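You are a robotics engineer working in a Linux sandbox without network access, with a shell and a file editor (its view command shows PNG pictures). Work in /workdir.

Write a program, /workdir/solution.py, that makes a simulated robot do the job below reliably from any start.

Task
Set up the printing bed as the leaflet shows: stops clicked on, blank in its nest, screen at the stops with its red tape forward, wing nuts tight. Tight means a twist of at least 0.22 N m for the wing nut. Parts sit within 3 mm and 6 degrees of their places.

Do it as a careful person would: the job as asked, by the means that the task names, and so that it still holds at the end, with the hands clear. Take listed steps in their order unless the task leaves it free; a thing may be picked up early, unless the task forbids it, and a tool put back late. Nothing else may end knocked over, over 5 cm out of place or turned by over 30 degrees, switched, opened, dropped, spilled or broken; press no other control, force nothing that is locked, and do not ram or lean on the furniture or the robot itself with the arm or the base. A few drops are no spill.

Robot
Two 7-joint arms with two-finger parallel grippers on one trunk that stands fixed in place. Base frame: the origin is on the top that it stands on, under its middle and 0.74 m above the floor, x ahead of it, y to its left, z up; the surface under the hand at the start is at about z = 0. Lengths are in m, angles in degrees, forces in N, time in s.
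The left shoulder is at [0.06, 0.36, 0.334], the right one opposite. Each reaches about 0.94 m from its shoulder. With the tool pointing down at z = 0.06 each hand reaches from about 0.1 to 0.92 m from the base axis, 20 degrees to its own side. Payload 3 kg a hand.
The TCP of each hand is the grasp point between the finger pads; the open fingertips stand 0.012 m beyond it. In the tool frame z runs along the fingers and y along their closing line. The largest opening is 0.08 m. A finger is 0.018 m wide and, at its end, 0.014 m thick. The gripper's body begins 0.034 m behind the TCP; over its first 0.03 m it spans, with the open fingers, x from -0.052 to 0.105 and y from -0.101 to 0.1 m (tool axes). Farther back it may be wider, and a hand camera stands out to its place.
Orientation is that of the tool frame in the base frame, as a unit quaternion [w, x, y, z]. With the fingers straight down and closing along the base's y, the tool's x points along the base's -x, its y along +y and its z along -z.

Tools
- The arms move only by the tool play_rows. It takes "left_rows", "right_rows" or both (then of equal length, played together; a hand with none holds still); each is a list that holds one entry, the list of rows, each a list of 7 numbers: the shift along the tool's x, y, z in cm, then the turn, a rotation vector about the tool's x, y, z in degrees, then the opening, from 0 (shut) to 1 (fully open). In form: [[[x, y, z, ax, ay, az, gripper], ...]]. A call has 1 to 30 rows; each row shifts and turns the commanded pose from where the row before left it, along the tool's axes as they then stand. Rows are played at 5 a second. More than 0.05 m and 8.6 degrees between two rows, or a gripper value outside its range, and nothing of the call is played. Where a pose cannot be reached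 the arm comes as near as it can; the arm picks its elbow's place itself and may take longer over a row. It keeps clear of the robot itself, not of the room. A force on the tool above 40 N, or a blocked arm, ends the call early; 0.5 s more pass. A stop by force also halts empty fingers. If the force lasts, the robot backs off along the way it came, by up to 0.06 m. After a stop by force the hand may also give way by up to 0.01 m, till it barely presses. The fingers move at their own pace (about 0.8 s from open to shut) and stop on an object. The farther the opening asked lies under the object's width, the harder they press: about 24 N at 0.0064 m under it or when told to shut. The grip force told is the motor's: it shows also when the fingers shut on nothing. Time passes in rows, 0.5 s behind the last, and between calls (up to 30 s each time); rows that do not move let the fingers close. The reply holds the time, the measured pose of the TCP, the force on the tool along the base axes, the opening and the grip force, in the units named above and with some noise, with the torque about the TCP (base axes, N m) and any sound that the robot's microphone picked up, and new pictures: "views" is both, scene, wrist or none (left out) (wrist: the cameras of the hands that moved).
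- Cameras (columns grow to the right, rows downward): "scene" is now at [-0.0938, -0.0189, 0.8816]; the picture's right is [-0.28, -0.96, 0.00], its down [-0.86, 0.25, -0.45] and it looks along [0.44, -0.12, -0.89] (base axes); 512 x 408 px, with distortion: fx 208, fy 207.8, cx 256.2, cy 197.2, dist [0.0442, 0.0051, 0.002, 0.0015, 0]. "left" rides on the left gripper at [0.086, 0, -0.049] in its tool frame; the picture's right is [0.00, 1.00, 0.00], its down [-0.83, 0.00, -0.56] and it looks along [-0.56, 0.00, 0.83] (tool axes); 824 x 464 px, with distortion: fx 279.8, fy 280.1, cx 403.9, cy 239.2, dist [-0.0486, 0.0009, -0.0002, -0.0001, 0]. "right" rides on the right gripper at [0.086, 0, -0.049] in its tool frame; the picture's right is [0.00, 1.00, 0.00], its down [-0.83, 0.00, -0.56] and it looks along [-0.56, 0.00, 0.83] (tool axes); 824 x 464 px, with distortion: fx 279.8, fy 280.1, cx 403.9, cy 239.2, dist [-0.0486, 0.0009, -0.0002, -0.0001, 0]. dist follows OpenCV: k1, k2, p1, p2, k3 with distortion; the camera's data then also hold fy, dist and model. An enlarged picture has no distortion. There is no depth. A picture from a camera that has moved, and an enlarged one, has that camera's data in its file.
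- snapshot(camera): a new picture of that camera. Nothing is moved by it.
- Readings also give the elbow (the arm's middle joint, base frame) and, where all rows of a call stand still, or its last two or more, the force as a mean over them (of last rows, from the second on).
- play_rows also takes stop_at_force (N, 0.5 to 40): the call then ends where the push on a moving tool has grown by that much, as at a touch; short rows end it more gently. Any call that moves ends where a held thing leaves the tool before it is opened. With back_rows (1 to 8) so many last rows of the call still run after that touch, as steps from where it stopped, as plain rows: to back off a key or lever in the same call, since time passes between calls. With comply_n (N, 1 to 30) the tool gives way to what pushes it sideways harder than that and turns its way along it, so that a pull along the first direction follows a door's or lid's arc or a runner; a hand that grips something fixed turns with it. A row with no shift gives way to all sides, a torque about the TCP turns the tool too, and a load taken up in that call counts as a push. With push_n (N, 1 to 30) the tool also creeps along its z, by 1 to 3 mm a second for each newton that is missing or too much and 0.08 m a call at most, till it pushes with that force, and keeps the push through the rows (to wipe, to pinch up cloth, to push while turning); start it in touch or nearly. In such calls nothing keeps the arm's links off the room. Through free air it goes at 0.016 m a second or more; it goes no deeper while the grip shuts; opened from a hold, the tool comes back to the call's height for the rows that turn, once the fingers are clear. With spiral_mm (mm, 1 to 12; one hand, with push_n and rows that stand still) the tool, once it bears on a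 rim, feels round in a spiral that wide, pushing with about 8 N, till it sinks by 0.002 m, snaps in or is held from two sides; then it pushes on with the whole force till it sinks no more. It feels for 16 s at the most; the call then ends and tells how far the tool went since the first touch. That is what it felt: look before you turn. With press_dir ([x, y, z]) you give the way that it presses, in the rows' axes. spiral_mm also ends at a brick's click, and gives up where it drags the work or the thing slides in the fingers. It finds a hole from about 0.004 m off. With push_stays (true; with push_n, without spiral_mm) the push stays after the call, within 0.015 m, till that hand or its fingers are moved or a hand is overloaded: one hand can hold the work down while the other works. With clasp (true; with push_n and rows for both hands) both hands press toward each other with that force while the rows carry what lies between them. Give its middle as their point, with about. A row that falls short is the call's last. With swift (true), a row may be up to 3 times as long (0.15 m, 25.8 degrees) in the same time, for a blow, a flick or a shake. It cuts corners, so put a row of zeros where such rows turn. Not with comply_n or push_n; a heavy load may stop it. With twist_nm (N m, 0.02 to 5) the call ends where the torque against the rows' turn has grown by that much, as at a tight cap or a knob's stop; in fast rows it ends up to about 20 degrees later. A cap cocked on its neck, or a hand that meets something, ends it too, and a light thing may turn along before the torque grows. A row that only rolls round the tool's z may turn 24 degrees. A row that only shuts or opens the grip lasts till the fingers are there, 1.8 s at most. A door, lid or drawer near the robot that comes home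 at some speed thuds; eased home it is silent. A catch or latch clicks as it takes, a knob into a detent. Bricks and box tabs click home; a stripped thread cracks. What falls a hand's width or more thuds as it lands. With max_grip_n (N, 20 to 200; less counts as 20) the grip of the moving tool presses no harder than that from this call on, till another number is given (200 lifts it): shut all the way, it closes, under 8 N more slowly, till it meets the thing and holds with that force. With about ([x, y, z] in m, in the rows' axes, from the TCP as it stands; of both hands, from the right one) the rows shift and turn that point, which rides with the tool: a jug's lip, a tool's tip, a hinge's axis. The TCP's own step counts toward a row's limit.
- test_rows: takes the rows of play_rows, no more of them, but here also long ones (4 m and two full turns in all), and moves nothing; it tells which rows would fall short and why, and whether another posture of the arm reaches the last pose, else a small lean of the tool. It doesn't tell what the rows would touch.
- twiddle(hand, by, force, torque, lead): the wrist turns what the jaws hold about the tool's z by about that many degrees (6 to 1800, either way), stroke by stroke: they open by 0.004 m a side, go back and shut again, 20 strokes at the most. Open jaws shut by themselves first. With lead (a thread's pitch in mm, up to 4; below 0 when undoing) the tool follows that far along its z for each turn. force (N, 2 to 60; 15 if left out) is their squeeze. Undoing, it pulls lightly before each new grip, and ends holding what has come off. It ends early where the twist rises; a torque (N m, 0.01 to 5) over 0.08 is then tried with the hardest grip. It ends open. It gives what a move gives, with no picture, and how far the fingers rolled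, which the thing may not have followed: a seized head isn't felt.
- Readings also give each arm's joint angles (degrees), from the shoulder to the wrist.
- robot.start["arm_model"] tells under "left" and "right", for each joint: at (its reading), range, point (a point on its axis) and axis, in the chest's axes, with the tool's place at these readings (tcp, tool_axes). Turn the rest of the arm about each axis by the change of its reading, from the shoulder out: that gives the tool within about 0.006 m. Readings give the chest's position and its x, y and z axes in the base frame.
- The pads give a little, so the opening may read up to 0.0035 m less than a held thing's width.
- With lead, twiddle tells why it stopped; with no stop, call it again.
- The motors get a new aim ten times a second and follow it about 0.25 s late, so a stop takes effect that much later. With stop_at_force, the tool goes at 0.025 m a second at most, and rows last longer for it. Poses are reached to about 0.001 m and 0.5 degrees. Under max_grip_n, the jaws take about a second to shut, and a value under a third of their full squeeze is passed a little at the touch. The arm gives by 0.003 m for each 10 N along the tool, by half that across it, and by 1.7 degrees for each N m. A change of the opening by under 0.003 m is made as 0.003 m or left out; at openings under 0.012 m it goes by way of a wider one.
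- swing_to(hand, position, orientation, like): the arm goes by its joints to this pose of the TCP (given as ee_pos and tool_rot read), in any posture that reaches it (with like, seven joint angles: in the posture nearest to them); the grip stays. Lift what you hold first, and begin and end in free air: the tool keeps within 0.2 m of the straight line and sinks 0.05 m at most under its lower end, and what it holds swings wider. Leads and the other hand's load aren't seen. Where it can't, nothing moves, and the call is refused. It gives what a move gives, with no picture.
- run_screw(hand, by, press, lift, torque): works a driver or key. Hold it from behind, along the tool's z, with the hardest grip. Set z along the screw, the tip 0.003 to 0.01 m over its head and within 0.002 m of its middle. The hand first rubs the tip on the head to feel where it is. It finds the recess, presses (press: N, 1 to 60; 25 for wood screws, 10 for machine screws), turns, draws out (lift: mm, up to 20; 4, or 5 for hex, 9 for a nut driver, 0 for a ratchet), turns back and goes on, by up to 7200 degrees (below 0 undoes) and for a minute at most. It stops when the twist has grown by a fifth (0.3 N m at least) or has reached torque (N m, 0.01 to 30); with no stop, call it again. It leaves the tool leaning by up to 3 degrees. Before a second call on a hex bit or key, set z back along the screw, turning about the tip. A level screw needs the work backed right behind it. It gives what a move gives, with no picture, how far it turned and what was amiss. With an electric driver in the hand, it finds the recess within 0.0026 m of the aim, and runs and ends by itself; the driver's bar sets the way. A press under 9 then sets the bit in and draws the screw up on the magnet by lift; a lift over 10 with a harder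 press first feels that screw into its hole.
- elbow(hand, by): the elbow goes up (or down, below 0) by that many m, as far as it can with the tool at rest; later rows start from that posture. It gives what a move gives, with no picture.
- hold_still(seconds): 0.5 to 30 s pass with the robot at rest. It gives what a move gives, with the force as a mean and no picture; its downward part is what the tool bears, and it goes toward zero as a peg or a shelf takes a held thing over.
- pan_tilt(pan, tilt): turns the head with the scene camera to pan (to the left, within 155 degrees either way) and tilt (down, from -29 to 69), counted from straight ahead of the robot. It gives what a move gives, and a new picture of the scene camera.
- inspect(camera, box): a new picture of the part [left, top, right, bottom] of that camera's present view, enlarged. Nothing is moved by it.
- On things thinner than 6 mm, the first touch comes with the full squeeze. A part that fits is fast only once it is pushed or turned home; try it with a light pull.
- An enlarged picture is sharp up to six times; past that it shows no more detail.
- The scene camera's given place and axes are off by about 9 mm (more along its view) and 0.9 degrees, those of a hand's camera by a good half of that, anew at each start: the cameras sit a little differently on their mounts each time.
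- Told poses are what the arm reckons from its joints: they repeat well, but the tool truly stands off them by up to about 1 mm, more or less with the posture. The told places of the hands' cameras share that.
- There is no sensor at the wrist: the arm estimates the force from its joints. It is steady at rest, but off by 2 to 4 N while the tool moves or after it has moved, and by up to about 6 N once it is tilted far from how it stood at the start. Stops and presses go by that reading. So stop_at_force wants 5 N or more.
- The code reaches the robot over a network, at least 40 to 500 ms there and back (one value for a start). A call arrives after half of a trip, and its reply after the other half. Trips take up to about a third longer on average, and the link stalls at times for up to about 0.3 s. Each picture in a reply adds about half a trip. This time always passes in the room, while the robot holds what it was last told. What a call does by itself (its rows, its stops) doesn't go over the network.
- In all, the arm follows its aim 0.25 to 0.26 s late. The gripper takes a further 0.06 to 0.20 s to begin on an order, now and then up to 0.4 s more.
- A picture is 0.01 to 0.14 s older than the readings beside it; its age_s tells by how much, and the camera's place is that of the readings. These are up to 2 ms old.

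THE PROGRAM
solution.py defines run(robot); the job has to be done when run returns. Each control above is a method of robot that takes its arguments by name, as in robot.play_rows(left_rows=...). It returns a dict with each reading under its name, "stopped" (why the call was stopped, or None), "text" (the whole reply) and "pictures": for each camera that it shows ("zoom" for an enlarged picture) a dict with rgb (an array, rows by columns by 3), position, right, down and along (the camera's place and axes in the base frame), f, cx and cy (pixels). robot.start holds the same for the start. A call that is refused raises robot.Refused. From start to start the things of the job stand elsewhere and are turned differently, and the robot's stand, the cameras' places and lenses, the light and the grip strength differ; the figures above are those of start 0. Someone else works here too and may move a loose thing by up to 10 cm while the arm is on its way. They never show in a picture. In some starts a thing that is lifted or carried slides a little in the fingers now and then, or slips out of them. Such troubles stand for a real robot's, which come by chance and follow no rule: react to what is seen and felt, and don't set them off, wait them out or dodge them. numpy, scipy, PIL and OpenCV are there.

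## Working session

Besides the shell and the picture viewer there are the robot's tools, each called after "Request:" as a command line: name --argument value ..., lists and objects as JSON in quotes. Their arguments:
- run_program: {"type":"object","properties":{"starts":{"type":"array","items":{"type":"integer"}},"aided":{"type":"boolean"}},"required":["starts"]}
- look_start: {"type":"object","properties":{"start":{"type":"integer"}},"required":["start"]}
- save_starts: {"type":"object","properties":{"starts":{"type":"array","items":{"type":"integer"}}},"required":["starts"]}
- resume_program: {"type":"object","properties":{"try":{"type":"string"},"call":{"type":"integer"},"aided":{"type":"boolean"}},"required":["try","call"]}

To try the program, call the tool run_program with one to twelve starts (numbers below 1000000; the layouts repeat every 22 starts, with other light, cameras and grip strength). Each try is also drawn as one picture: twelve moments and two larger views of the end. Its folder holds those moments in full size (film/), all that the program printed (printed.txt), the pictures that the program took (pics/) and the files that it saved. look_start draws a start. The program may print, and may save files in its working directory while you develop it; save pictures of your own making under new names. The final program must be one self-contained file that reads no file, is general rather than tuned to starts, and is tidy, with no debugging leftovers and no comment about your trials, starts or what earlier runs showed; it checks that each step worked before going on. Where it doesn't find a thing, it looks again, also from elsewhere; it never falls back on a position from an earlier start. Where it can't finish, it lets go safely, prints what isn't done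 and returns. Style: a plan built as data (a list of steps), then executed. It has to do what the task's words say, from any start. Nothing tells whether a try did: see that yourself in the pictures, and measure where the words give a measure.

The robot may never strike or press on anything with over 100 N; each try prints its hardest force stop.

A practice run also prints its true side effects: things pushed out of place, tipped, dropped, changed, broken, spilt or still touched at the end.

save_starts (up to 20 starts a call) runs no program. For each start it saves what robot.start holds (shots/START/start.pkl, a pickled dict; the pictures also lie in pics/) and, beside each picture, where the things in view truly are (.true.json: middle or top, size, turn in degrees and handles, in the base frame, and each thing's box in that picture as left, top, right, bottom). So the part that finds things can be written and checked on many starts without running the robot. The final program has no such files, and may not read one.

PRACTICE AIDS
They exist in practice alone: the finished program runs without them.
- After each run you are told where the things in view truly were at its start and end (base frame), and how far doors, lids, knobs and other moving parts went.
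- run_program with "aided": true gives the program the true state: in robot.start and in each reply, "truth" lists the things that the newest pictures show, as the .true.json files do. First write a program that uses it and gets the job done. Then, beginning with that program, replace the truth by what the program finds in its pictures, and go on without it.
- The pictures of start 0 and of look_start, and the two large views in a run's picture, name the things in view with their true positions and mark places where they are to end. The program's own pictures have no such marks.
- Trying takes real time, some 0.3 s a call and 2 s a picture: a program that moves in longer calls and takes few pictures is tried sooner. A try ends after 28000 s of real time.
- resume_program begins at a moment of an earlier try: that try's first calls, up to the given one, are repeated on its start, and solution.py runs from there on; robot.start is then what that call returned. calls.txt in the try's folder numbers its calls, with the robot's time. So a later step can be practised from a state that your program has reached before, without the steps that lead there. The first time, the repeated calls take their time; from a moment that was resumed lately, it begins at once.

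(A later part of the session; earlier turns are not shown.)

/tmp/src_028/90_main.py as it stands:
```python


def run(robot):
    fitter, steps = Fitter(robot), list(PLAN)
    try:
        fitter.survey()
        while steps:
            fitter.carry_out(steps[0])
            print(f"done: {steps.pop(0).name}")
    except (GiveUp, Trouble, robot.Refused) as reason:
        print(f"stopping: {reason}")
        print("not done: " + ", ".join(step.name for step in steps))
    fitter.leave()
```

```bash
cd /workdir; cat src/70_hands.py 
```

```text
# ---------------------------------------------------------------- picking up and putting down

class Way(NamedTuple):
    cost: float
    arm: Arm
    thing: Thing
    grasp: Grasp
    joints: np.ndarray


class Load:
    """A part in a hand; `pose` is its pose in the tool's frame, and `meant` the one that the grasp was to give."""

    def __init__(self, arm, thing, grasp):
        self.arm, self.kind, self.lie, self.grasp = arm, thing.kind, thing.lie, grasp
        self.pose, self.meant = inverse(arm.pose) @ thing.pose, inverse(grasp.tool) @ thing.lie.pose
        self.use, self.setbacks, self.shows = grasp.use, 0, True

    @property
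    def corners(self):
        return moved(self.pose, self.kind.shape.corners)

    @property
    def tilt(self):
        """How far it has turned in the pads, about their closing line, in degrees."""
        return float(np.degrees(step_of(self.pose @ inverse(self.meant))[4]))

    def is_lost(self):
        return self.arm.width < 2 * MM


def way_in(step, bed, yaw, held):
    """The tool's poses that lead a held part into its seat."""
    return [bed @ at(*offset) @ step.seat @ turn(Z, yaw) @ inverse(held) for offset in step.way_in]


class Hands(Bench):
    """Takes the loose parts up, and sets them down where and as they can be taken better."""

    IN_HAND = np.array([0.003, 0.0003, 0.003, 0.02, 0.1, 0.02])
    HIGH, LOW = 0.1, 0.035

    def __init__(self, robot):
        super().__init__(robot)
        self.load, self.detours, self.misses, self.headroom = None, 0, 0, self.HIGH

    def stoop(self, step):
        """Where no hand can come over a seat from high above, the hands are to come in low."""
        if self.headroom == self.LOW:
            raise GiveUp(f"no hand reaches the place of the {step.name}")
        self.headroom = self.LOW
        raise Trouble("the place cannot be reached from high above")

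    def seatings(self, arm, step, helds, but=()):
        """For each pose in the hand and each turn of the seat: the cost, the first posture and the path.

        The path begins where the part leaves the camera a view of the bed.
        """
        paths = []
        for held, yaw in itertools.product(helds, step.turns):
            poses = way_in(step, self.bed, yaw, held)
            aside = shift(*1.5 * (poses[0] @ held - poses[0])[:2, 3])
            above = hover(poses[0], self.headroom)
            paths.append([aside @ above, above, poses[0], raised(poses[-1], 1 * MM)])
        paths = np.array(paths)
        _, first, which = np.unique(paths.round(3).reshape(len(paths), -1) + 0.0, True, True, axis=0)
        cost, joints = self.rate(arm, paths[first], step.release * MM, but)
        shape = len(helds), len(step.turns)
        return cost[which].reshape(shape), joints[which].reshape(*shape, 7), paths.reshape(*shape, -1, 4, 4)

    def handicaps(self, step):
        """For each arm and grasp, what seating the part costs beyond the cheapest way."""
        lie = step.kind.lies[0]
        grasps = [grasp for grasp in lie.grasps if grasp.use == "fit"]
        helds = [inverse(grasp.tool) @ lie.pose for grasp in grasps]
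        costs = {(arm, id(grasp)): cost for arm in self.skilled
                 for grasp, cost in zip(grasps, self.seatings(arm, step, helds, self.spares(step.kind))[0].min(1))}
        least = min(costs.values())
        if not np.isfinite(least):
            self.stoop(step)
        return {key: cost - least for key, cost in costs.items()}

    def ways(self, pairs, handicaps, but=()):
        """The feasible ways to take a thing up by its grasp, with what it costs to bring it to its seat."""
        ways, onward = [], {"right": 2.0, "tip": 2.0, "shunt": 6.0 + 4 * self.detours}
        for arm in self.skilled if pairs else []:
            cost, joints = self.rate(arm, [approach(thing.frame @ grasp.tool) for thing, grasp in pairs],
                                     [grasp.gape for _, grasp in pairs], but)
            cost += [grasp.cost + (onward.get(grasp.use) or handicaps[arm, id(grasp)]) for _, grasp in pairs]
            ways += [Way(c, arm, *pair, j) for c, pair, j in zip(cost, pairs, joints) if np.isfinite(c)]
        return ways

    def fetch(self, step):
        """Takes up a part for this step; first one that lies astray on the bed, where it is in the way."""
        if len(self.places(step.kind)) < step.kind.number:
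            self.seek(step.kind, self.bed[:3, 3])
        spares = self.spares(step.kind)
        if not spares:
            raise GiveUp(f"no {step.kind.name} is to be seen")
        handicaps, astray = self.handicaps(step), [thing for thing in spares if thing.is_on_bed()]
        for things, grasps in itertools.product((astray, spares), (Thing.grasps, Thing.snatches)):
            ways = [way for thing in things
                    for way in self.ways([(thing, grasp) for grasp in grasps(thing)], handicaps, but=[thing])]
            if ways:
                return self.take(*min(ways, key=lambda way: way.cost)[1:])
        self.misses += 1
        if self.misses > 8:
            raise GiveUp(f"no hand can take the {step.kind.name} where it lies")
        return self.drag(spares[self.misses % len(spares)])

    def drag(self, thing):
        """Draws a part that no hand can take toward free room, with the shut fingertips pressed on it."""
        others, middle = self.bodies([thing]), thing.corners.mean(0)

        def freedom(pull):
            gaps = [leeway(Thing(thing.kind, thing.lie, shift(*share * pull) @ thing.frame), others)
                    for share in (0.2, 0.5, 1)]
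            return np.minimum(gaps[-1], 0.03).mean() + 3 * min(np.min(gaps), 0)

        pulls = sorted((moved(turn(Z, yaw), 0.04 * X) for yaw in ROUND), key=freedom, reverse=True)
        pull = shift(*pulls[self.misses // 2])
        top = moved(inverse(thing.frame), thing.corners)[:, 2].max()
        tools = [shift(*middle[:2], thing.frame[2, 3] + top) @ grasp.tool
                 for grasp in pinches(0, 0, 5, ROUND, (0, -25, 35), 0, 0, "shunt")]
        paths = [[*approach(tool), pull @ tool] for tool in tools]
        cost, joints, path, arm = self.best_path(paths, 0.0, [thing])
        if not np.isfinite(cost) or thing.kind is SCREENS:
            self.loose.remove(thing)
            raise Trouble(f"no hand reaches the {thing.kind.name} where it seems to lie")
        self.come_over(arm, path, joints)
        thing = self.locate(arm, thing, closely=False)
        arm.grip(0)
        arm.reach(path[1], 0.03)
        arm.creep(path[2], stop_at_force=12)
        arm.ease(raised(arm.aim, -10 * MM))
        arm.move(pull @ arm.aim, 2 * MM, push_n=7)
        arm.aim = arm.pose
        self.loose.remove(thing)
        self.rise(arm)
        arm.grip(0.08)
        self.scan(arm, [thing.kind], around(middle, 0.16), 0.2)

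    def locate(self, arm, thing, closely):
        """The thing as it lies now; if that is not as it was, the plan is off."""
        kind, others = thing.kind, self.bodies([thing])
        view = self.close_look(arm, thing)
        found = max((settle([view], thing, (*rough, 3, 2, 1.2, 0.7), others, give)
                     for rough in ((), (8, 5)) for give in (0, 0.5 * MM)), key=QUALITY)
        nearby = [at(x, y, 0) @ thing.base for x in (-4, 4) for y in (-4, 4)]
        for frames, enough in (([thing.base], SURE + 0.05 if closely else 1), (nearby, SURE + 0.05)):
            if found.quality < enough:
                rival = recognise(view, kind, frames, others)
                found = rival if rival.quality > found.quality + 0.05 else oriented(view, found, others)
        self.loose.remove(thing)
        if found.quality < SURE:
            self.rise(arm)
            count = len(self.loose)
            self.scan(arm, [kind], around(thing.frame[:3, 3], 0.16), 0.4)
            self.loose[count:] = [as_known(other, thing) for other in self.loose[count:]]
            raise Trouble(f"the {kind.name} is not where it was")
        found = as_known(found, thing)
        self.loose.append(found)
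        distance, angle = apart(thing.frame, found.frame)
        if found.lie.grasps is not thing.lie.grasps or distance > 8 * MM or angle > 12:
            raise Trouble(f"the {kind.name} lies otherwise than it seemed")
        return found

    def take(self, arm, thing, grasp, joints):
        self.come_over(arm, approach(thing.frame @ grasp.tool), joints)
        arm.grip(grasp.gape)
        thing = self.locate(arm, thing, closely=False)
        self.shunned.append((arm, thing.frame @ grasp.tool))
        arm.reach(raised(thing.frame @ grasp.tool, 0.04), 0.03)
        thing = self.locate(arm, thing, closely=True)
        goal = thing.frame @ grasp.tool
        arm.creep(raised(goal, 0.02))
        arm.creep(goal, stop_at_force=12)
        if apart(arm.pose, goal)[0] > 2.5 * MM:
            raise Trouble(f"the fingers met something on the way to the {thing.kind.name}")
        if grasp.dip:
            arm.skim(goal[2, 3] - grasp.dip)
        load = Load(arm, thing, grasp)
        if arm.grip(0)["stopped"]:
            arm.grip(0)
        least = 8 * MM if grasp.use == "shunt" else grasp.width - 4 * MM
        if not least < arm.width < grasp.width + 2.5 * MM:
            arm.grip(grasp.gape)
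            raise Trouble(f"the fingers did not close on the {thing.kind.name} as they should")
        if thing.is_on_bed() and not arm.ease(raised(arm.aim, 0.026)):
            arm.let_go(grasp.gape)
            raise Trouble(f"the {thing.kind.name} is caught on the bed")
        self.shunned.pop()
        self.loose.remove(thing)
        self.load = load
        if thing.kind is BLANKS and abs(thing.base[2, 3] - BLOCK * MM) < 1 * MM:
            self.fixed.append((WOOD, thing.base))
        self.rise(arm)
        self.mind_load()

    def mind_load(self, view=None):
        """Sees how the part sits in the fingers; it may have slid in them or out of them."""
        load = self.load
        arm, shape = load.arm, load.kind.shape
        if load.is_lost():
            raise Trouble(f"the {load.kind.name} has slipped out of the fingers")
        view = view or arm.look_at(moved(arm.pose @ load.pose, shape.corners * 1.3))

        def fitted(start, reaches):
            return Fit([view], shape, view.tool @ start, self.IN_HAND, reaches, view.tool, self.bodies())

        fit = fitted(load.pose, (3, 2, 1.2, 0.6, 0.4))
        if fit.quality < load.kind.sure + 0.1 or apart(fit.pose, view.tool @ load.pose)[0] > 2 * MM:
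            starts = [at(x, 0, z) @ turn(Y, tilt) @ load.pose
                      for x in (-5, 0, 5) for z in (0, 6) for tilt in (-15, 0, 15)]
            starts += [load.pose @ hop for hop in load.kind.hops if abs((load.pose @ hop - load.pose)[1, 3]) < MM]
            start = max((fitted(start, (4, 2.5, 1.2)) for start in [*starts, load.meant]), key=QUALITY)
            fit = max(fit, fitted(inverse(view.tool) @ start.pose, (1.2, 0.6, 0.4)), key=QUALITY)
        load.shows = fit.quality > 0.3
        if load.shows:
            load.pose = inverse(view.tool) @ fit.pose
        if load.use == "fit" and (not load.shows or abs(load.tilt) > 12):
            load.use = "shunt"
            raise Trouble(f"the {load.kind.name} sits badly in the fingers")
        return fit.pose

    def free_spots(self, arm, radius):
        """Bare places on the bench within this arm's reach, some of them handy for it and some for the other."""
        points = ground((0.1, 0.66, self.bed[1, 3] - 0.6, self.bed[1, 3] + 0.6), 0.01, 4 * MM)
        space = 0.01 * ndimage.distance_transform_edt(np.pad(self.room().gaps(points) > 3.5 * MM, 1))[1:-1, 1:-1]
        own, far = (np.linalg.norm((points - hand.chain.points[0])[..., :2], axis=2) for hand in (arm, self.other(arm)))
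        merit = 3 * np.minimum(space - radius, 0.09) - 0.3 * np.linalg.norm(points - self.bed[:3, 3], axis=2)
        merit[(space < radius + 0.025) | (points[..., 0] < 0.2) | (np.minimum(own, far) < 0.24) | (own > 0.8)] = -np.inf
        spots = []
        for spread in [own, np.maximum(own, far)] * 4:
            if np.isfinite(merit.max()):
                best = np.unravel_index((merit - np.abs(spread - 0.42)).argmax(), merit.shape)
                spots.append(points[best] * [1, 1, 0])
                merit[np.linalg.norm(points - spots[-1], axis=2) < 0.07] = -np.inf
        return spots

    def landing(self, spot, yaw):
        """The tool's pose that sets the load down on the spot, and the thing that then rests there."""
        load = self.load
        lie = {"right": load.kind.lies[0], "tip": STOP_ON_SIDE}.get(load.use, load.lie)
        tool = tool_at((0, 0, 0), yaw, np.clip(load.grasp.pitch - load.tilt, -30, 45))
        lowest = min(moved(tool, load.corners)[:, 2].min(), moved(tool, hand_skin(0.0)[0])[:, 2].min() - 0.8 * MM)
        middle = moved(tool, load.corners.mean(0))
        tool = shift(*spot[:2] - middle[:2], 0.2 * MM - lowest) @ tool
        spins = ROUND if load.use == "tip" else [0]
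        frame = max((tool @ load.pose @ turn(Z, spin) @ inverse(lie.pose) for spin in spins), key=lambda f: f[2, 2])
        return tool, Thing(load.kind, lie, flat(*frame[:2, 3], yaw_of(frame)))

    def put_down(self, step):
        """Sets the load down, upright if it was taken for that, where it can best be taken again."""
        load = self.load
        arm, gape = load.arm, load.grasp.gape
        radius = np.hypot(*load.kind.patch[:2]) * MM
        choices = [(spot, yaw) for spot in self.free_spots(arm, radius) for yaw in ROUND]
        if not choices:
            raise Trouble("there is no room on the bench")
        tools, things = zip(*(self.landing(*choice) for choice in choices))
        cost, joints = self.rate(arm, [approach(tool) for tool in tools], gape)
        best = (np.argsort(cost.reshape(-1, len(ROUND)))[:, :4] + np.arange(0, len(cost), len(ROUND))[:, None]).ravel()
        pairs = [(things[k], grasp) for k in best for grasp in things[k].grasps()
                 if grasp.use != "shunt" and np.isfinite(cost[k])]
        ways = self.ways(pairs, self.handicaps(step))
        onward = [min([20] + [way.cost for way in ways if way.thing is things[k]]) for k in best]
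        chosen = best[np.argmin(cost[best] + onward)]
        if not np.isfinite(cost[chosen]):
            raise Trouble("no bare place is in reach")
        self.come_over(arm, approach(tools[chosen]), joints[chosen], load.corners)
        arm.rest()
        if load.setbacks < 6:
            self.check_bare(arm, choices[chosen][0], radius + 0.02)
        arm.reach(raised(tools[chosen], 0.035), 0.03)
        self.mind_load()
        tool, thing = self.landing(*choices[chosen])
        arm.creep(raised(tool, 0.008 if load.shows else 0.03))
        arm.ease(raised(arm.aim, tool[2, 3] - arm.pose[2, 3]))
        arm.let_go(gape)
        self.load, self.detours = None, self.detours + 1
        self.loose.append(thing)
        self.rise(arm)

    def check_bare(self, arm, spot, radius):
        view, corners = arm.look(), self.load.corners / MM
        held = Shape([box(*np.c_[corners.min(0) - 8, corners.max(0) + 8].ravel()), box(*[-30, 30] * 3)])
        points = ground(around(spot, radius), CELL, 0)
        tone, shown = from_above(view, points, self.bodies())
        shown &= ~view.blocked(points.reshape(-1, 3), [(held, view.tool)]).reshape(shown.shape)
        strange = ndimage.binary_opening(shown & (evidence("bench", tone) < 0.1), np.ones((4, 4), bool))
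        if strange.any():
            self.fixed.append((PATCH, shift(*points[strange].mean(0))))
            raise Trouble("something lies on the chosen place")
```

```bash
cd /workdir; cat src/80_job.py src/90_main.py; cat dev/trace.py; cat /tmp/tr.sh
```

```text
# ---------------------------------------------------------------- the job

class Fitter(Hands):
    """Carries the plan's steps out; `seated` is the pose on the bed of a part whose step is yet to be finished."""

    NUT_GRIP = 17 * MM
    TIGHT = 0.42  # N m: what the task asks, and more than the torque reading may be off

    def __init__(self, robot):
        super().__init__(robot)
        self.seated, self.working = None, None
        self.mishaps = Trouble, ValueError, robot.Refused

    def sight_bed(self, arm, others=()):
        """Makes sure from above that the bed stands where it stood."""
        before, view = self.bed, arm.look()
        if self.refit_bed([view], others) is None and not self.spot_bed(view, around(before[:3, 3], 0.3)):
            self.find_bed()
            raise Trouble("the bed was out of sight")
        if np.any(np.greater(apart(before, self.bed), (0.012, 6))):
            raise Trouble("the bed has shifted")

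    def make_room(self):
        """Draws the bed out a little by its rail, if a hand could not turn between a stud and a pillar."""
        studs = moved(self.bed, np.array([(*stud, 0) for stud in STUDS]) * MM)
        away = min((stud[:2] - pillar[:2] for stud in studs for pillar in PILLARS), key=np.linalg.norm)
        pull = shift(*away / np.linalg.norm(away) * 0.03)
        plate = moved(pull @ self.bed, ground((-0.139, 0.14, -0.092, 0.117), 4 * MM, 6 * MM))
        if np.linalg.norm(away) > 0.22 or Room(self.bodies()[1:], self.land).gaps(plate).min() < 5 * MM:
            return
        paths = [approach(self.bed @ tool_at((x * MM, 88.4 * MM, 39 * MM), yaw, pitch))
                 for x in (-20, 0, 20) for yaw in (0, 180) for pitch in (0, -20, 20)]
        cost, joints, path, arm = self.best_path(paths, 0.07)
        if np.isfinite(cost):
            self.come_over(arm, [*path, pull @ path[-1]], joints)
            arm.grip(0.07)
            self.sight_bed(arm)
            arm.reach(path[1], 0.03)
            arm.reach(path[2], 0.01)
            try:
                arm.grip(0)
                arm.move(pull @ arm.aim, 3 * MM)
            finally:
                self.bed = arm.pose @ inverse(path[2]) @ self.bed
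                arm.grip(0.07)
            self.rise(arm)
            self.sight_bed(arm)

    def line_up(self, step, yaw):
        """Brings the load over its seat by sight; returns the way in."""
        arm, shape = self.load.arm, self.load.kind.shape
        for _ in range(4):
            poses = arm.pose @ self.load.pose, self.bed @ step.seat @ turn(Z, yaw)
            close = arm.look_at(np.vstack([moved(pose, shape.corners * 1.3) for pose in poses]))
            bed = self.refit_bed([close, arm.look()], [(shape, self.mind_load(close))])
            if bed is None:
                raise Trouble("the bed does not show well")
            way = way_in(step, bed, yaw, self.load.pose)
            error = step_of(inverse(arm.pose @ self.load.pose) @ way[0] @ self.load.pose)
            arm.creep(way[0])
            if np.hypot(*error[:2]) < 1.2 * MM and np.linalg.norm(error[3:]) < 0.025:
                break
        return way

    def lower(self, step, way):
        """Leads the load into its seat, by feel where it bears on a rim; returns whether it went in."""
        arm = self.load.arm
        seated = way[-1][2, 3] + (step.slack - step.way_in[-1][2]) * MM
        arm.creep(way[1])
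        bias = arm.aim @ inverse(arm.pose)
        all(arm.ease(bias @ goal) for goal in way[2:])
        for _ in range(2):
            if arm.pose[2, 3] > seated:
                arm.feel()
        return arm.pose[2, 3] < seated

    def place(self, step):
        load = self.load
        arm = load.arm
        cost, joints, paths = (rated[0] for rated in self.seatings(arm, step, [load.pose]))
        chosen = cost.argmin()
        if not np.isfinite(cost[chosen]):
            load.use = "shunt"
            raise Trouble(f"the {load.kind.name} cannot be seated as it is held")
        self.come_over(arm, paths[chosen], joints[chosen], load.corners)
        arm.rest()
        self.sight_bed(arm, [(load.kind.shape, self.mind_load())])
        if apart(arm.aim, paths[chosen, 1])[0] > 0.02:
            arm.reach(paths[chosen, 1])
        for _ in range(2):
            arm.reach(raised(way_in(step, self.bed, step.turns[chosen], load.pose)[0], 4 * MM), 0.03)
            way = self.line_up(step, step.turns[chosen])
            arm.heard = ""
            if self.lower(step, way) or not arm.ease(raised(arm.aim, way[0][2, 3] - arm.aim[2, 3])):
                self.seated, self.working = inverse(self.bed) @ arm.pose @ load.pose, arm
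                self.load = None
                return arm.let_go(step.release * MM)
        self.shunned.append((arm, paths[chosen, -1]))
        raise Trouble(f"the {load.kind.name} does not go in")

    def retrieve(self, step):
        """Looks for a part that has left the fingers; right over its seat it may have fallen in."""
        load, self.load = self.load, None
        arm, part = load.arm, inverse(self.bed) @ load.arm.pose @ load.pose
        offset = (part - step.seat)[:3, 3] / MM
        if np.hypot(*offset[:2]) < 3 and offset[2] < step.way_in[1][2] + 1:
            self.seated, self.working = part, arm
            return arm.grip(step.release * MM)
        arm.grip(load.grasp.gape)
        self.rise(arm)
        self.scan(arm, [load.kind], around(arm.pose[:3, 3], 0.25), 0.2)
        if len(self.places(load.kind)) < load.kind.number:
            self.seek(load.kind, arm.pose[:3, 3])

    def click(self, step):
        """Presses a stop home with the shut fingertips."""
        arm = self.working
        tips = moved(arm.aim, np.array([[-9, 0, 12], [9, 0, 12]]) * MM)
        lowest = tips[tips[:, 2] < tips[:, 2].min() + 2 * MM].mean(0)
        touch = shift(*moved(self.bed @ step.seat, [0, 0, 10 * MM]) - lowest) @ arm.aim
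        proud = max(0, (self.seated - step.seat)[2, 3])
        for _ in range(2):
            if "snap" not in arm.heard:
                arm.reach(raised(arm.aim, max(0, touch[2, 3] + proud + 10 * MM - arm.aim[2, 3])), 0.015)
                arm.grip(0)
                arm.creep(raised(touch, proud + 3 * MM))
                idle = arm.force[2]
                while "snap" not in arm.heard and arm.force[2] - idle < 31 and arm.aim[2, 3] > touch[2, 3] - 16 * MM:
                    if arm.move(raised(arm.aim, -2 * MM if arm.force[2] < 24 else -1 * MM), 1.1 * MM)["stopped"]:
                        break
                arm.move(raised(touch, proud + 8 * MM), 0.01)
        if "snap" not in arm.heard:
            self.confirm(step)
            self.loose.append(Thing(STOPS, STOP_ON_HEAD, self.bed @ step.seat @ at(0, 0, -10)))
            self.seated = None
            raise Trouble("the stop sits on its pin but does not click, so it is to be turned over")
        self.seated = step.seat

    def sight_nut(self, arm, step):
        """The nut on its stud; it may have lagged behind the fingers."""
        nut = self.bed @ self.seated
        view = arm.look_at(moved(nut, NUT.corners * 1.6))
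        spread, others = np.array([0.003, 0.003, 0.0015, 0, 0, 0.3]), self.bodies()
        fits = [Fit([view], NUT, nut @ turn(Z, lag), spread, (4, 2.5, 1.2, 0.6), others=others) for lag in (0, 20, 40)]
        if max(fit.quality for fit in fits) < SURE + 0.15:
            fits += [Fit([view], NUT, raised(nut, rise * MM) @ turn(Z, lag), spread, (4, 2.5, 1.2, 0.6), others=others)
                     for lag in range(0, 180, 30) for rise in (-3, 0, 3)]
        fit = max(fits, key=QUALITY)
        if fit.quality < 0.3:
            if (self.seated - step.seat)[2, 3] > 5 * MM:
                self.seated = None
            raise Trouble("the wing nut does not show on its stud")
        self.bed = shift(*(fit.pose - self.bed @ step.seat)[:2, 3]) @ self.bed
        self.seated = inverse(self.bed) @ fit.pose
        return fit.pose

    def stand_over_nut(self, step):
        """Takes an open hand down round the nut; returns the arm and the yaw where its strokes end."""
        nut, rated = self.bed @ self.seated, []
        stations = (1.4 * self.headroom, 180), (0, 180), (0, 215), (0, 120), (0, 60), (0, 0)
        paths = [[tool_at(nut[:3, 3] + (self.NUT_GRIP + height) * Z, yaw + back) for height, back in stations]
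                 for yaw in ROUND]
        for arm in self.skilled:
            cost, joints = self.rate(arm, paths, step.release * MM)
            rated += zip(cost + 0.3 * (arm is not self.working), joints, paths, itertools.repeat(arm))
        cost, joints, path, arm = min(rated, key=lambda entry: entry[0])
        if not np.isfinite(cost):
            self.stoop(step)
        self.come_over(arm, path, joints)
        self.working = arm
        arm.grip(step.release * MM)
        self.sight_bed(arm, [(NUT, nut)])
        self.seated = at(*(step.seat - self.seated)[:2, 3] / MM, 0) @ self.seated
        arm.reach(tool_at((self.bed @ self.seated)[:3, 3] + (self.NUT_GRIP + 0.025) * Z, yaw_of(path[1])), 0.03)
        return arm, path[-1]

    def screw_down(self, step):
        """Turns the nut by its hub and wings, half a turn a stroke, till it is down and tight.

        Each grip leans a little toward where the stud stood at first, so that the loose bed does not wander.
        """
        arm, last = self.stand_over_nut(step)
        idle, anchor = [0.0], self.bed @ step.seat
        for _ in range(30):
            nut = self.sight_nut(arm, step)
            nut = shift(*np.clip((anchor - nut)[:2, 3], -1 * MM, 1 * MM)) @ nut
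            down = (self.seated - step.seat)[2, 3] < 2 * MM
            stroke = (yaw_of(nut) + 90 - yaw_of(last) - 35) % 180 + 35
            arm.creep(tool_at(nut[:3, 3] + self.NUT_GRIP * Z, yaw_of(last) + stroke))
            if not arm.reaches([arm.aim @ turn(Z, stroke / 2), arm.aim @ turn(Z, stroke)]):
                self.shunned.append((arm, last))
                raise Trouble("the wrist has no room to turn")
            try:
                tight, turned = self.turn_nut(arm, stroke, down, np.median(idle))
                idle += [] if down or tight else [arm.twist]
            finally:
                arm.grip(step.release * MM)
            self.seated = raised(self.seated, -turned / 360 * MM) @ turn(Z, -turned)
            if tight and down:
                return
            arm.play(arm.roll(stroke - turned - 180))
        raise Trouble("the wing nut does not come tight")

    def turn_nut(self, arm, stroke, gently, idle):
        """Shuts the hand and rolls it; returns whether the nut is tight and how far the hand went.

        It is tight when the torque stays well above the idle one, or when the wings wedge the jaws apart.
        """
        arm.grip(0)
        if not 10 * MM < arm.width < 16 * MM:
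            return False, 0.0
        start, turned, twists = arm.pose, 0.0, [0.0]
        for _ in range(30):
            gently |= bool(arm.play(arm.roll(min(10 if gently else 360, stroke - turned), 1 * MM),
                                    **({} if gently else {"twist_nm": 0.5}))["stopped"])
            turned = (yaw_of(start) - yaw_of(arm.pose) + 45) % 360 - 45
            twists.append(arm.twist - idle)
            if np.mean(twists[-2:]) > self.TIGHT or arm.width > 16.5 * MM:
                return True, turned
            if turned > stroke - 5:
                break
        return False, turned

    def confirm(self, step):
        """Checks by sight that the part sits in its seat; if not, it counts as loose again."""
        arm, kind = self.working, step.kind
        arm.move(raised(arm.aim, max(0, step.seat[2, 3] + 0.06 - arm.aim[2, 3])), 0.02)
        seat = min((step.seat @ turn(Z, yaw) for yaw in step.turns), key=lambda seat: apart(seat, self.seated)[1])
        close = arm.look_at(moved(self.bed @ seat, kind.shape.corners * 1.5))
        bed = self.refit_bed([close, arm.look()], [(kind.shape, self.bed @ seat)])
        bed = self.bed if bed is None else bed
        spread = np.array([0.003, 0.003, 0.001, 0.02, 0.02, 0.1 if kind.lies[0].period else 0])
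        fit, *rivals = (Fit([close], kind.shape, bed @ seat @ hop, spread, (3, 2, 1, 0.6), others=self.bodies())
                        for hop in kind.hops)
        fit = max([fit, *(rival for rival in rivals if rival.quality > fit.quality + 0.03)], key=QUALITY)
        frame = fit.pose @ inverse(kind.lies[0].pose)
        found = oriented(close, Thing(kind, kind.lies[0], frame), self.bodies())
        offset, sight = (fit.pose - bed @ seat)[:3, 3], (fit.pose - close.pose)[:3, 3]
        offset -= 0.6 * sight * (offset @ sight) / (sight @ sight)  # depth is seen least well
        if fit.quality < 0.35 or np.linalg.norm(offset) > 2 * MM or apart(found.pose, bed @ seat)[1] > 4:
            self.loose.append(Thing(kind, found.lie, flat(*frame[:2, 3], yaw_of(found.frame), frame[2, 3])))
            self.seated = None
            raise Trouble(f"the {kind.name} does not sit right")
        self.seated = seat

    def carry_out(self, step):
        self.detours, self.misses, self.headroom = 0, 0, self.HIGH
        for _ in range(45):
            try:
                if self.seated is not None:
                    getattr(self, step.finish)(step)
                    self.mounted.append((step.kind, self.seated))
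                    self.built, self.seated = self.built.joined(step.kind.shape, self.seated), None
                    return
                if self.load is None:
                    self.fetch(step)
                elif self.load.is_lost():
                    self.retrieve(step)
                elif self.load.use == "fit" and self.load.setbacks < 2:
                    self.place(step)
                else:
                    self.put_down(step)
            except self.mishaps as trouble:
                print(f"{step.name}: {trouble}")
                if self.load:
                    self.load.setbacks += 1
                    self.load.arm.rest(1.0)
        raise GiveUp(f"too many setbacks with the {step.name}")

    def leave(self):
        """Lets go of any load where something bears it, and takes the hands clear."""
        if self.load:
            arm = self.load.arm
            with contextlib.suppress(*self.mishaps):
                arm.move(raised(arm.aim, -moved(arm.aim, self.load.corners)[:, 2].min()), 0.02, stop_at_force=8)
            arm.let_go(self.load.grasp.gape)
        for arm in self.arms:
            try:
                self.park(arm)
            except self.mishaps as trouble:
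                print(f"the {arm.name} hand stays where it is: {trouble}")


def run(robot):
    fitter, steps = Fitter(robot), list(PLAN)
    try:
        fitter.survey()
        with contextlib.suppress(*fitter.mishaps):
            fitter.make_room()
        while steps:
            fitter.carry_out(steps[0])
            print(f"done: {steps.pop(0).name}")
    except (GiveUp, *fitter.mishaps) as reason:
        print(f"stopping: {reason}")
        print("not done: " + ", ".join(step.name for step in steps))
    fitter.leave()


# ---- dev only: tracing
import time as _time
_T = {'t': 0.0, 'truth': [], 'n': 0, 'r0': _time.time()}
def log(*a, **k):
    with open('trace.txt', 'a') as f: print(f"[{_T['t']:6.1f} #{_T['n']}]", *a, **k, file=f)
_print = print
def print(*a, **k):
    if 'file' in k: return _print(*a, **k)
    log('>>', *a)
    if not str(a[0]).startswith('done'): _print(*a)
def fr(p): return f"({p[0,3]*1000:.1f},{p[1,3]*1000:.1f},{p[2,3]*1000:.1f} y{yaw_of(p):.1f})"
def tls(p): return fr(p)[:-1] + f" p{np.degrees(np.arcsin(np.clip(-p[2,0],-1,1))):.0f})"
def th(t): return f"{t.kind.name}/{[l is t.lie for l in [*t.kind.lies, STOP_ON_HEAD, STOP_ON_SIDE]].index(True)}{fr(t.frame)} q{t.quality:.2f}" + (f" lean{angle_between(t.frame[:3,2], Z):.0f}" if t.frame[2,2] < 0.9999 else '')
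_NAMES = {'stop':'register stop','blank':'sign blank','screen':'printing screen','strap':'clamp strap','wing nut':'wing nut','bed':'printing bed'}
def tru(name=None):
    return [(t['name'][-6:], [round(c*1000) for c in t['centre']], round(t['yaw']), round(t.get('tilt',0))) for t in _T['truth'] if t['name'] == _NAMES.get(name) or name is None and t['name'] in _NAMES.values()]
class Spy:
    def __init__(s, r): s.r = r; s.start = r.start; s.Refused = r.Refused
    def __getattr__(s, k):
        f = getattr(s.r, k)
        def call(**kw):
            _T['n'] += 1
            try: rep = f(**kw)
            except s.r.Refused as e:
                log('REFUSED', k, str(e)[:250]); raise
            _T['t'] = rep.get('time_s', _T['t'])
            if rep.get('truth'): _T['truth'] = true_things(rep)
            if rep.get('stopped'): log('  stopped', k, rep['stopped'][:130])
            if 'since the first' in rep['text']: log('  ', [l for l in rep['text'].split('\n') if 'since the first' in l][0][:120])
            if k == 'test_rows' and 'short' in rep['text']: log('  test', rep['text'][:250])
            elif k != 'test_rows':
                for l in rep['text'].split('\n'):
                    if l.startswith('heard') or 'short' in l: log('  ', l[:200])
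            return rep
        return call
def after(cls, name, fn, before=None):
    orig = getattr(cls, name)
    def w(*a, **k):
        if before: before(*a, **k)
        r = orig(*a, **k); fn(r, *a, **k); return r
    setattr(cls, name, w)
def nop(*a, **k): pass
_fits = []
_fi = Fit.__init__
def _fit_init(s, views, shape, pose, *a, **k):
    _fi(s, views, shape, pose, *a, **k); s.views, s.shape, s.start = views, shape, pose; _fits.append(s); del _fits[:-60]
Fit.__init__ = _fit_init
def lastfit(shape, pose=None):
    c = [f for f in _fits if f.shape is shape and (pose is None or f.pose is pose)]
    return c[-1] if c else None
_lv = [None]
after(Arm, 'view', lambda r, a, p: _lv.__setitem__(0, r))
after(Arm, 'swing', lambda r, a, g, j: log(' swing', a.name, r, tls(g), np.degrees(a.joints).round().astype(int), 'off plan', np.degrees(np.abs(a.joints - j).max()).round()))
after(Bench, 'find_bed', lambda r, b: log('bed', fr(b.bed)))
after(Bench, 'learn_camera', lambda r, b, a: log('camera', a.name, a in b.skilled, ps(a.fix), fr(b.bed)))
_cal = calibrate
def calibrate(v, b, d):
    r = _cal(v, b, d); log(' calibrate', len(v), round(r[2], 2), ps(r[0])); return r
_mk = []
_marking = marking
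def marking(*a):
    r = _marking(*a); _mk.append(round(r, 2)); return r
_rec = recognise
def recognise(view, kind, frames, others=()):
    r = _rec(view, kind, frames, others); log('  recognise', th(r), _mk[-2:] if kind is STRAPS or kind is SCREENS else ''); show(view, [(kind.shape, r.pose)], f'rec{r.quality*100:.0f}'); return r
def _surveyed(r, b):
    log('survey', *[th(t) for t in b.loose], sep='\n    ')
after(Bench, 'survey', _surveyed)
def _located(r, b, a, t, closely):
    log('  located', th(r), tru(t.kind.name))
    if closely: show(_lv[0], [(r.kind.shape, r.pose)], 'pick')
after(Hands, 'locate', _located)
def _take0(b, a, t, g, j): log('TAKE', a.name, th(t), g.use, 'tool', tls(t.frame @ g.tool))
after(Hands, 'take', nop, _take0)
after(Hands, 'drag', lambda r, b, t: log('DRAGGED', *[th(x) for x in b.spares(t.kind)], tru(t.kind.name)), lambda b, t: log('DRAG', th(t)))
_ways = Hands.ways
def _w(b, things, *a, **k):
    r = _ways(b, things, *a, **k)
    if k.get('but'): log(' ways', th(k['but'][0]), len(things), {f"{x.name[0]}{u}": round(min([w.cost for w in r if w.arm is x and w.grasp.use == u] + [np.inf]), 1) for x in b.skilled for u in ('fit', 'right', 'shunt') if any(w.arm is x and w.grasp.use == u and np.isfinite(w.cost) for w in r)})
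    return r
Hands.ways = _w
after(Arm, 'grip', lambda r, a, o: o == 0 and log('  shut', round(a.width * 1000, 1), tls(a.pose), 'F', a.force))
_ml = Hands.mind_load
def _mind(b, view=None):
    load = b.load; p0 = load.pose
    try: return _ml(b, view)
    finally:
        f = lastfit(load.kind.shape)
        if b.load:
            log('  held', f"q{f.quality:.2f} w{load.arm.width*1000:.1f}", ps(load.pose @ inverse(p0)), f"tilt {load.tilt:.1f}")
            if view is not None or f.quality < 0.5 or apart(load.pose, p0)[0] > 2.5 * MM: show(f.views[0], [(load.kind.shape, f.views[0].tool @ load.pose), (b.built, b.bed)], 'held')
Hands.mind_load = _mind
def _bedfit(r, b, views, *a):
    f = max(_fits[-2:], key=lambda f: f.quality); log('  bed', f"q{f.quality:.2f} b{f.bared:.2f}", fr(f.pose), ps(inverse(f.start) @ f.pose))
    if r is None: show(views[-1], [(b.built, f.pose)], 'nobed')
after(Bench, 'refit_bed', _bedfit)
after(Fitter, 'make_room', lambda r, b: log('ROOM', fr(b.bed), tru('bed')))
after(Fitter, 'place', nop, lambda b, s: log('PLACE', s.name))
after(Hands, 'put_down', lambda r, b, s: log(' put', th(b.loose[-1]), tru(s.kind.name)), lambda b, s: log('PUT DOWN'))
after(Fitter, 'lower', lambda r, b, s, way: log('  lower', r, ps(inverse(way[-1]) @ b.load.arm.pose), 'F', b.load.arm.force, np.degrees(b.load.arm.joints).round().astype(int)))
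after(Arm, 'ease', lambda r, a, g: r or log('  ease blocked', ps(inverse(g) @ a.pose), 'F', a.force))
_tw = []
after(Arm, 'play', lambda r, a, rows, **k: _tw.append((a.twist, round(a.width * 1000, 1))))
after(Fitter, 'click', lambda r, b, s: log('  click', b.working.heard))
def _sn(r, b, a, s):
    f = lastfit(NUT, r); n = f.start; log('  nut', f"q{f.quality:.2f}", fr(inverse(b.bed) @ r), np.degrees(a.joints).round().astype(int), [t for t in tru('wing nut') if t[1][2] > 50])
    if f.quality < 0.45: show(f.views[0], [(NUT, r)], 'nut')
after(Fitter, 'sight_nut', _sn)
after(Fitter, 'turn_nut', lambda r, b, a, s, gently, idle: log('  turn', round(s), gently, r[0], round(r[1]), 'idle', round(idle, 2), 'F', a.force, _tw[-(9 if r[0] else 1):]), lambda *a: _tw.clear())
after(Fitter, 'retrieve', lambda r, b, s: log('RETRIEVED', b.seated is not None, *[th(t) for t in b.spares(s.kind)], tru(s.kind.name)))
_route = route
def route(arm, other, room, end, load):
    r = _route(arm, other, room, end, load)
    if len(r) > 2: log(' route via', *[np.degrees(j).round().astype(int) for j in r[1:-1]])
    return r
_cf = Fitter.confirm
def _confirm(b, s):
    try: return _cf(b, s)
    finally:
        fs = [f for f in _fits if f.shape is s.kind.shape][-len(s.kind.hops):]
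        if fs:
            f = fs[0]
            log('  confirm', f"q{f.quality:.2f}", ps(inverse(f.start) @ f.pose), 'rivals', [round(g.quality, 2) for g in fs[1:]], 'mark', _mk[-2:] if s.kind is STRAPS or s.kind is SCREENS else '', tru(s.kind.name)); show(f.views[0], [(s.kind.shape, f.pose)], 'placed')
Fitter.confirm = _confirm
_ti = Trouble.__init__
def _trouble(s, *a):
    _ti(s, *a); log('TROUBLE', *a, tru())
    if _lv[0] is not None: show(_lv[0], [], 'trouble')
Trouble.__init__ = _trouble
_run = run
def run(robot):
    try: _run(Spy(robot))
    except Exception:
        import traceback; traceback.print_exc(file=__import__('sys').stdout)
    print('END real', round(_time.time() - _T['r0']))
#!/bin/bash
# usage: tr.sh dir from-pattern nlines
f=/workdir/runs/$1/trace.txt
n=$(grep -n -m1 -- "$2" $f | cut -d: -f1)
sed -n "$n,$((n+$3))p" $f | sed -e 's/np.float64//g' -e "s/\[('ng bed.*\(('ng nut.*\)/\1/" -e "s/, ('[^']*', \[[^]]*\], [-0-9]*, [0-9]*)\]$/&/" | grep -v '>> [a-z ]*: ' | cut -c1-${4:-190}
```

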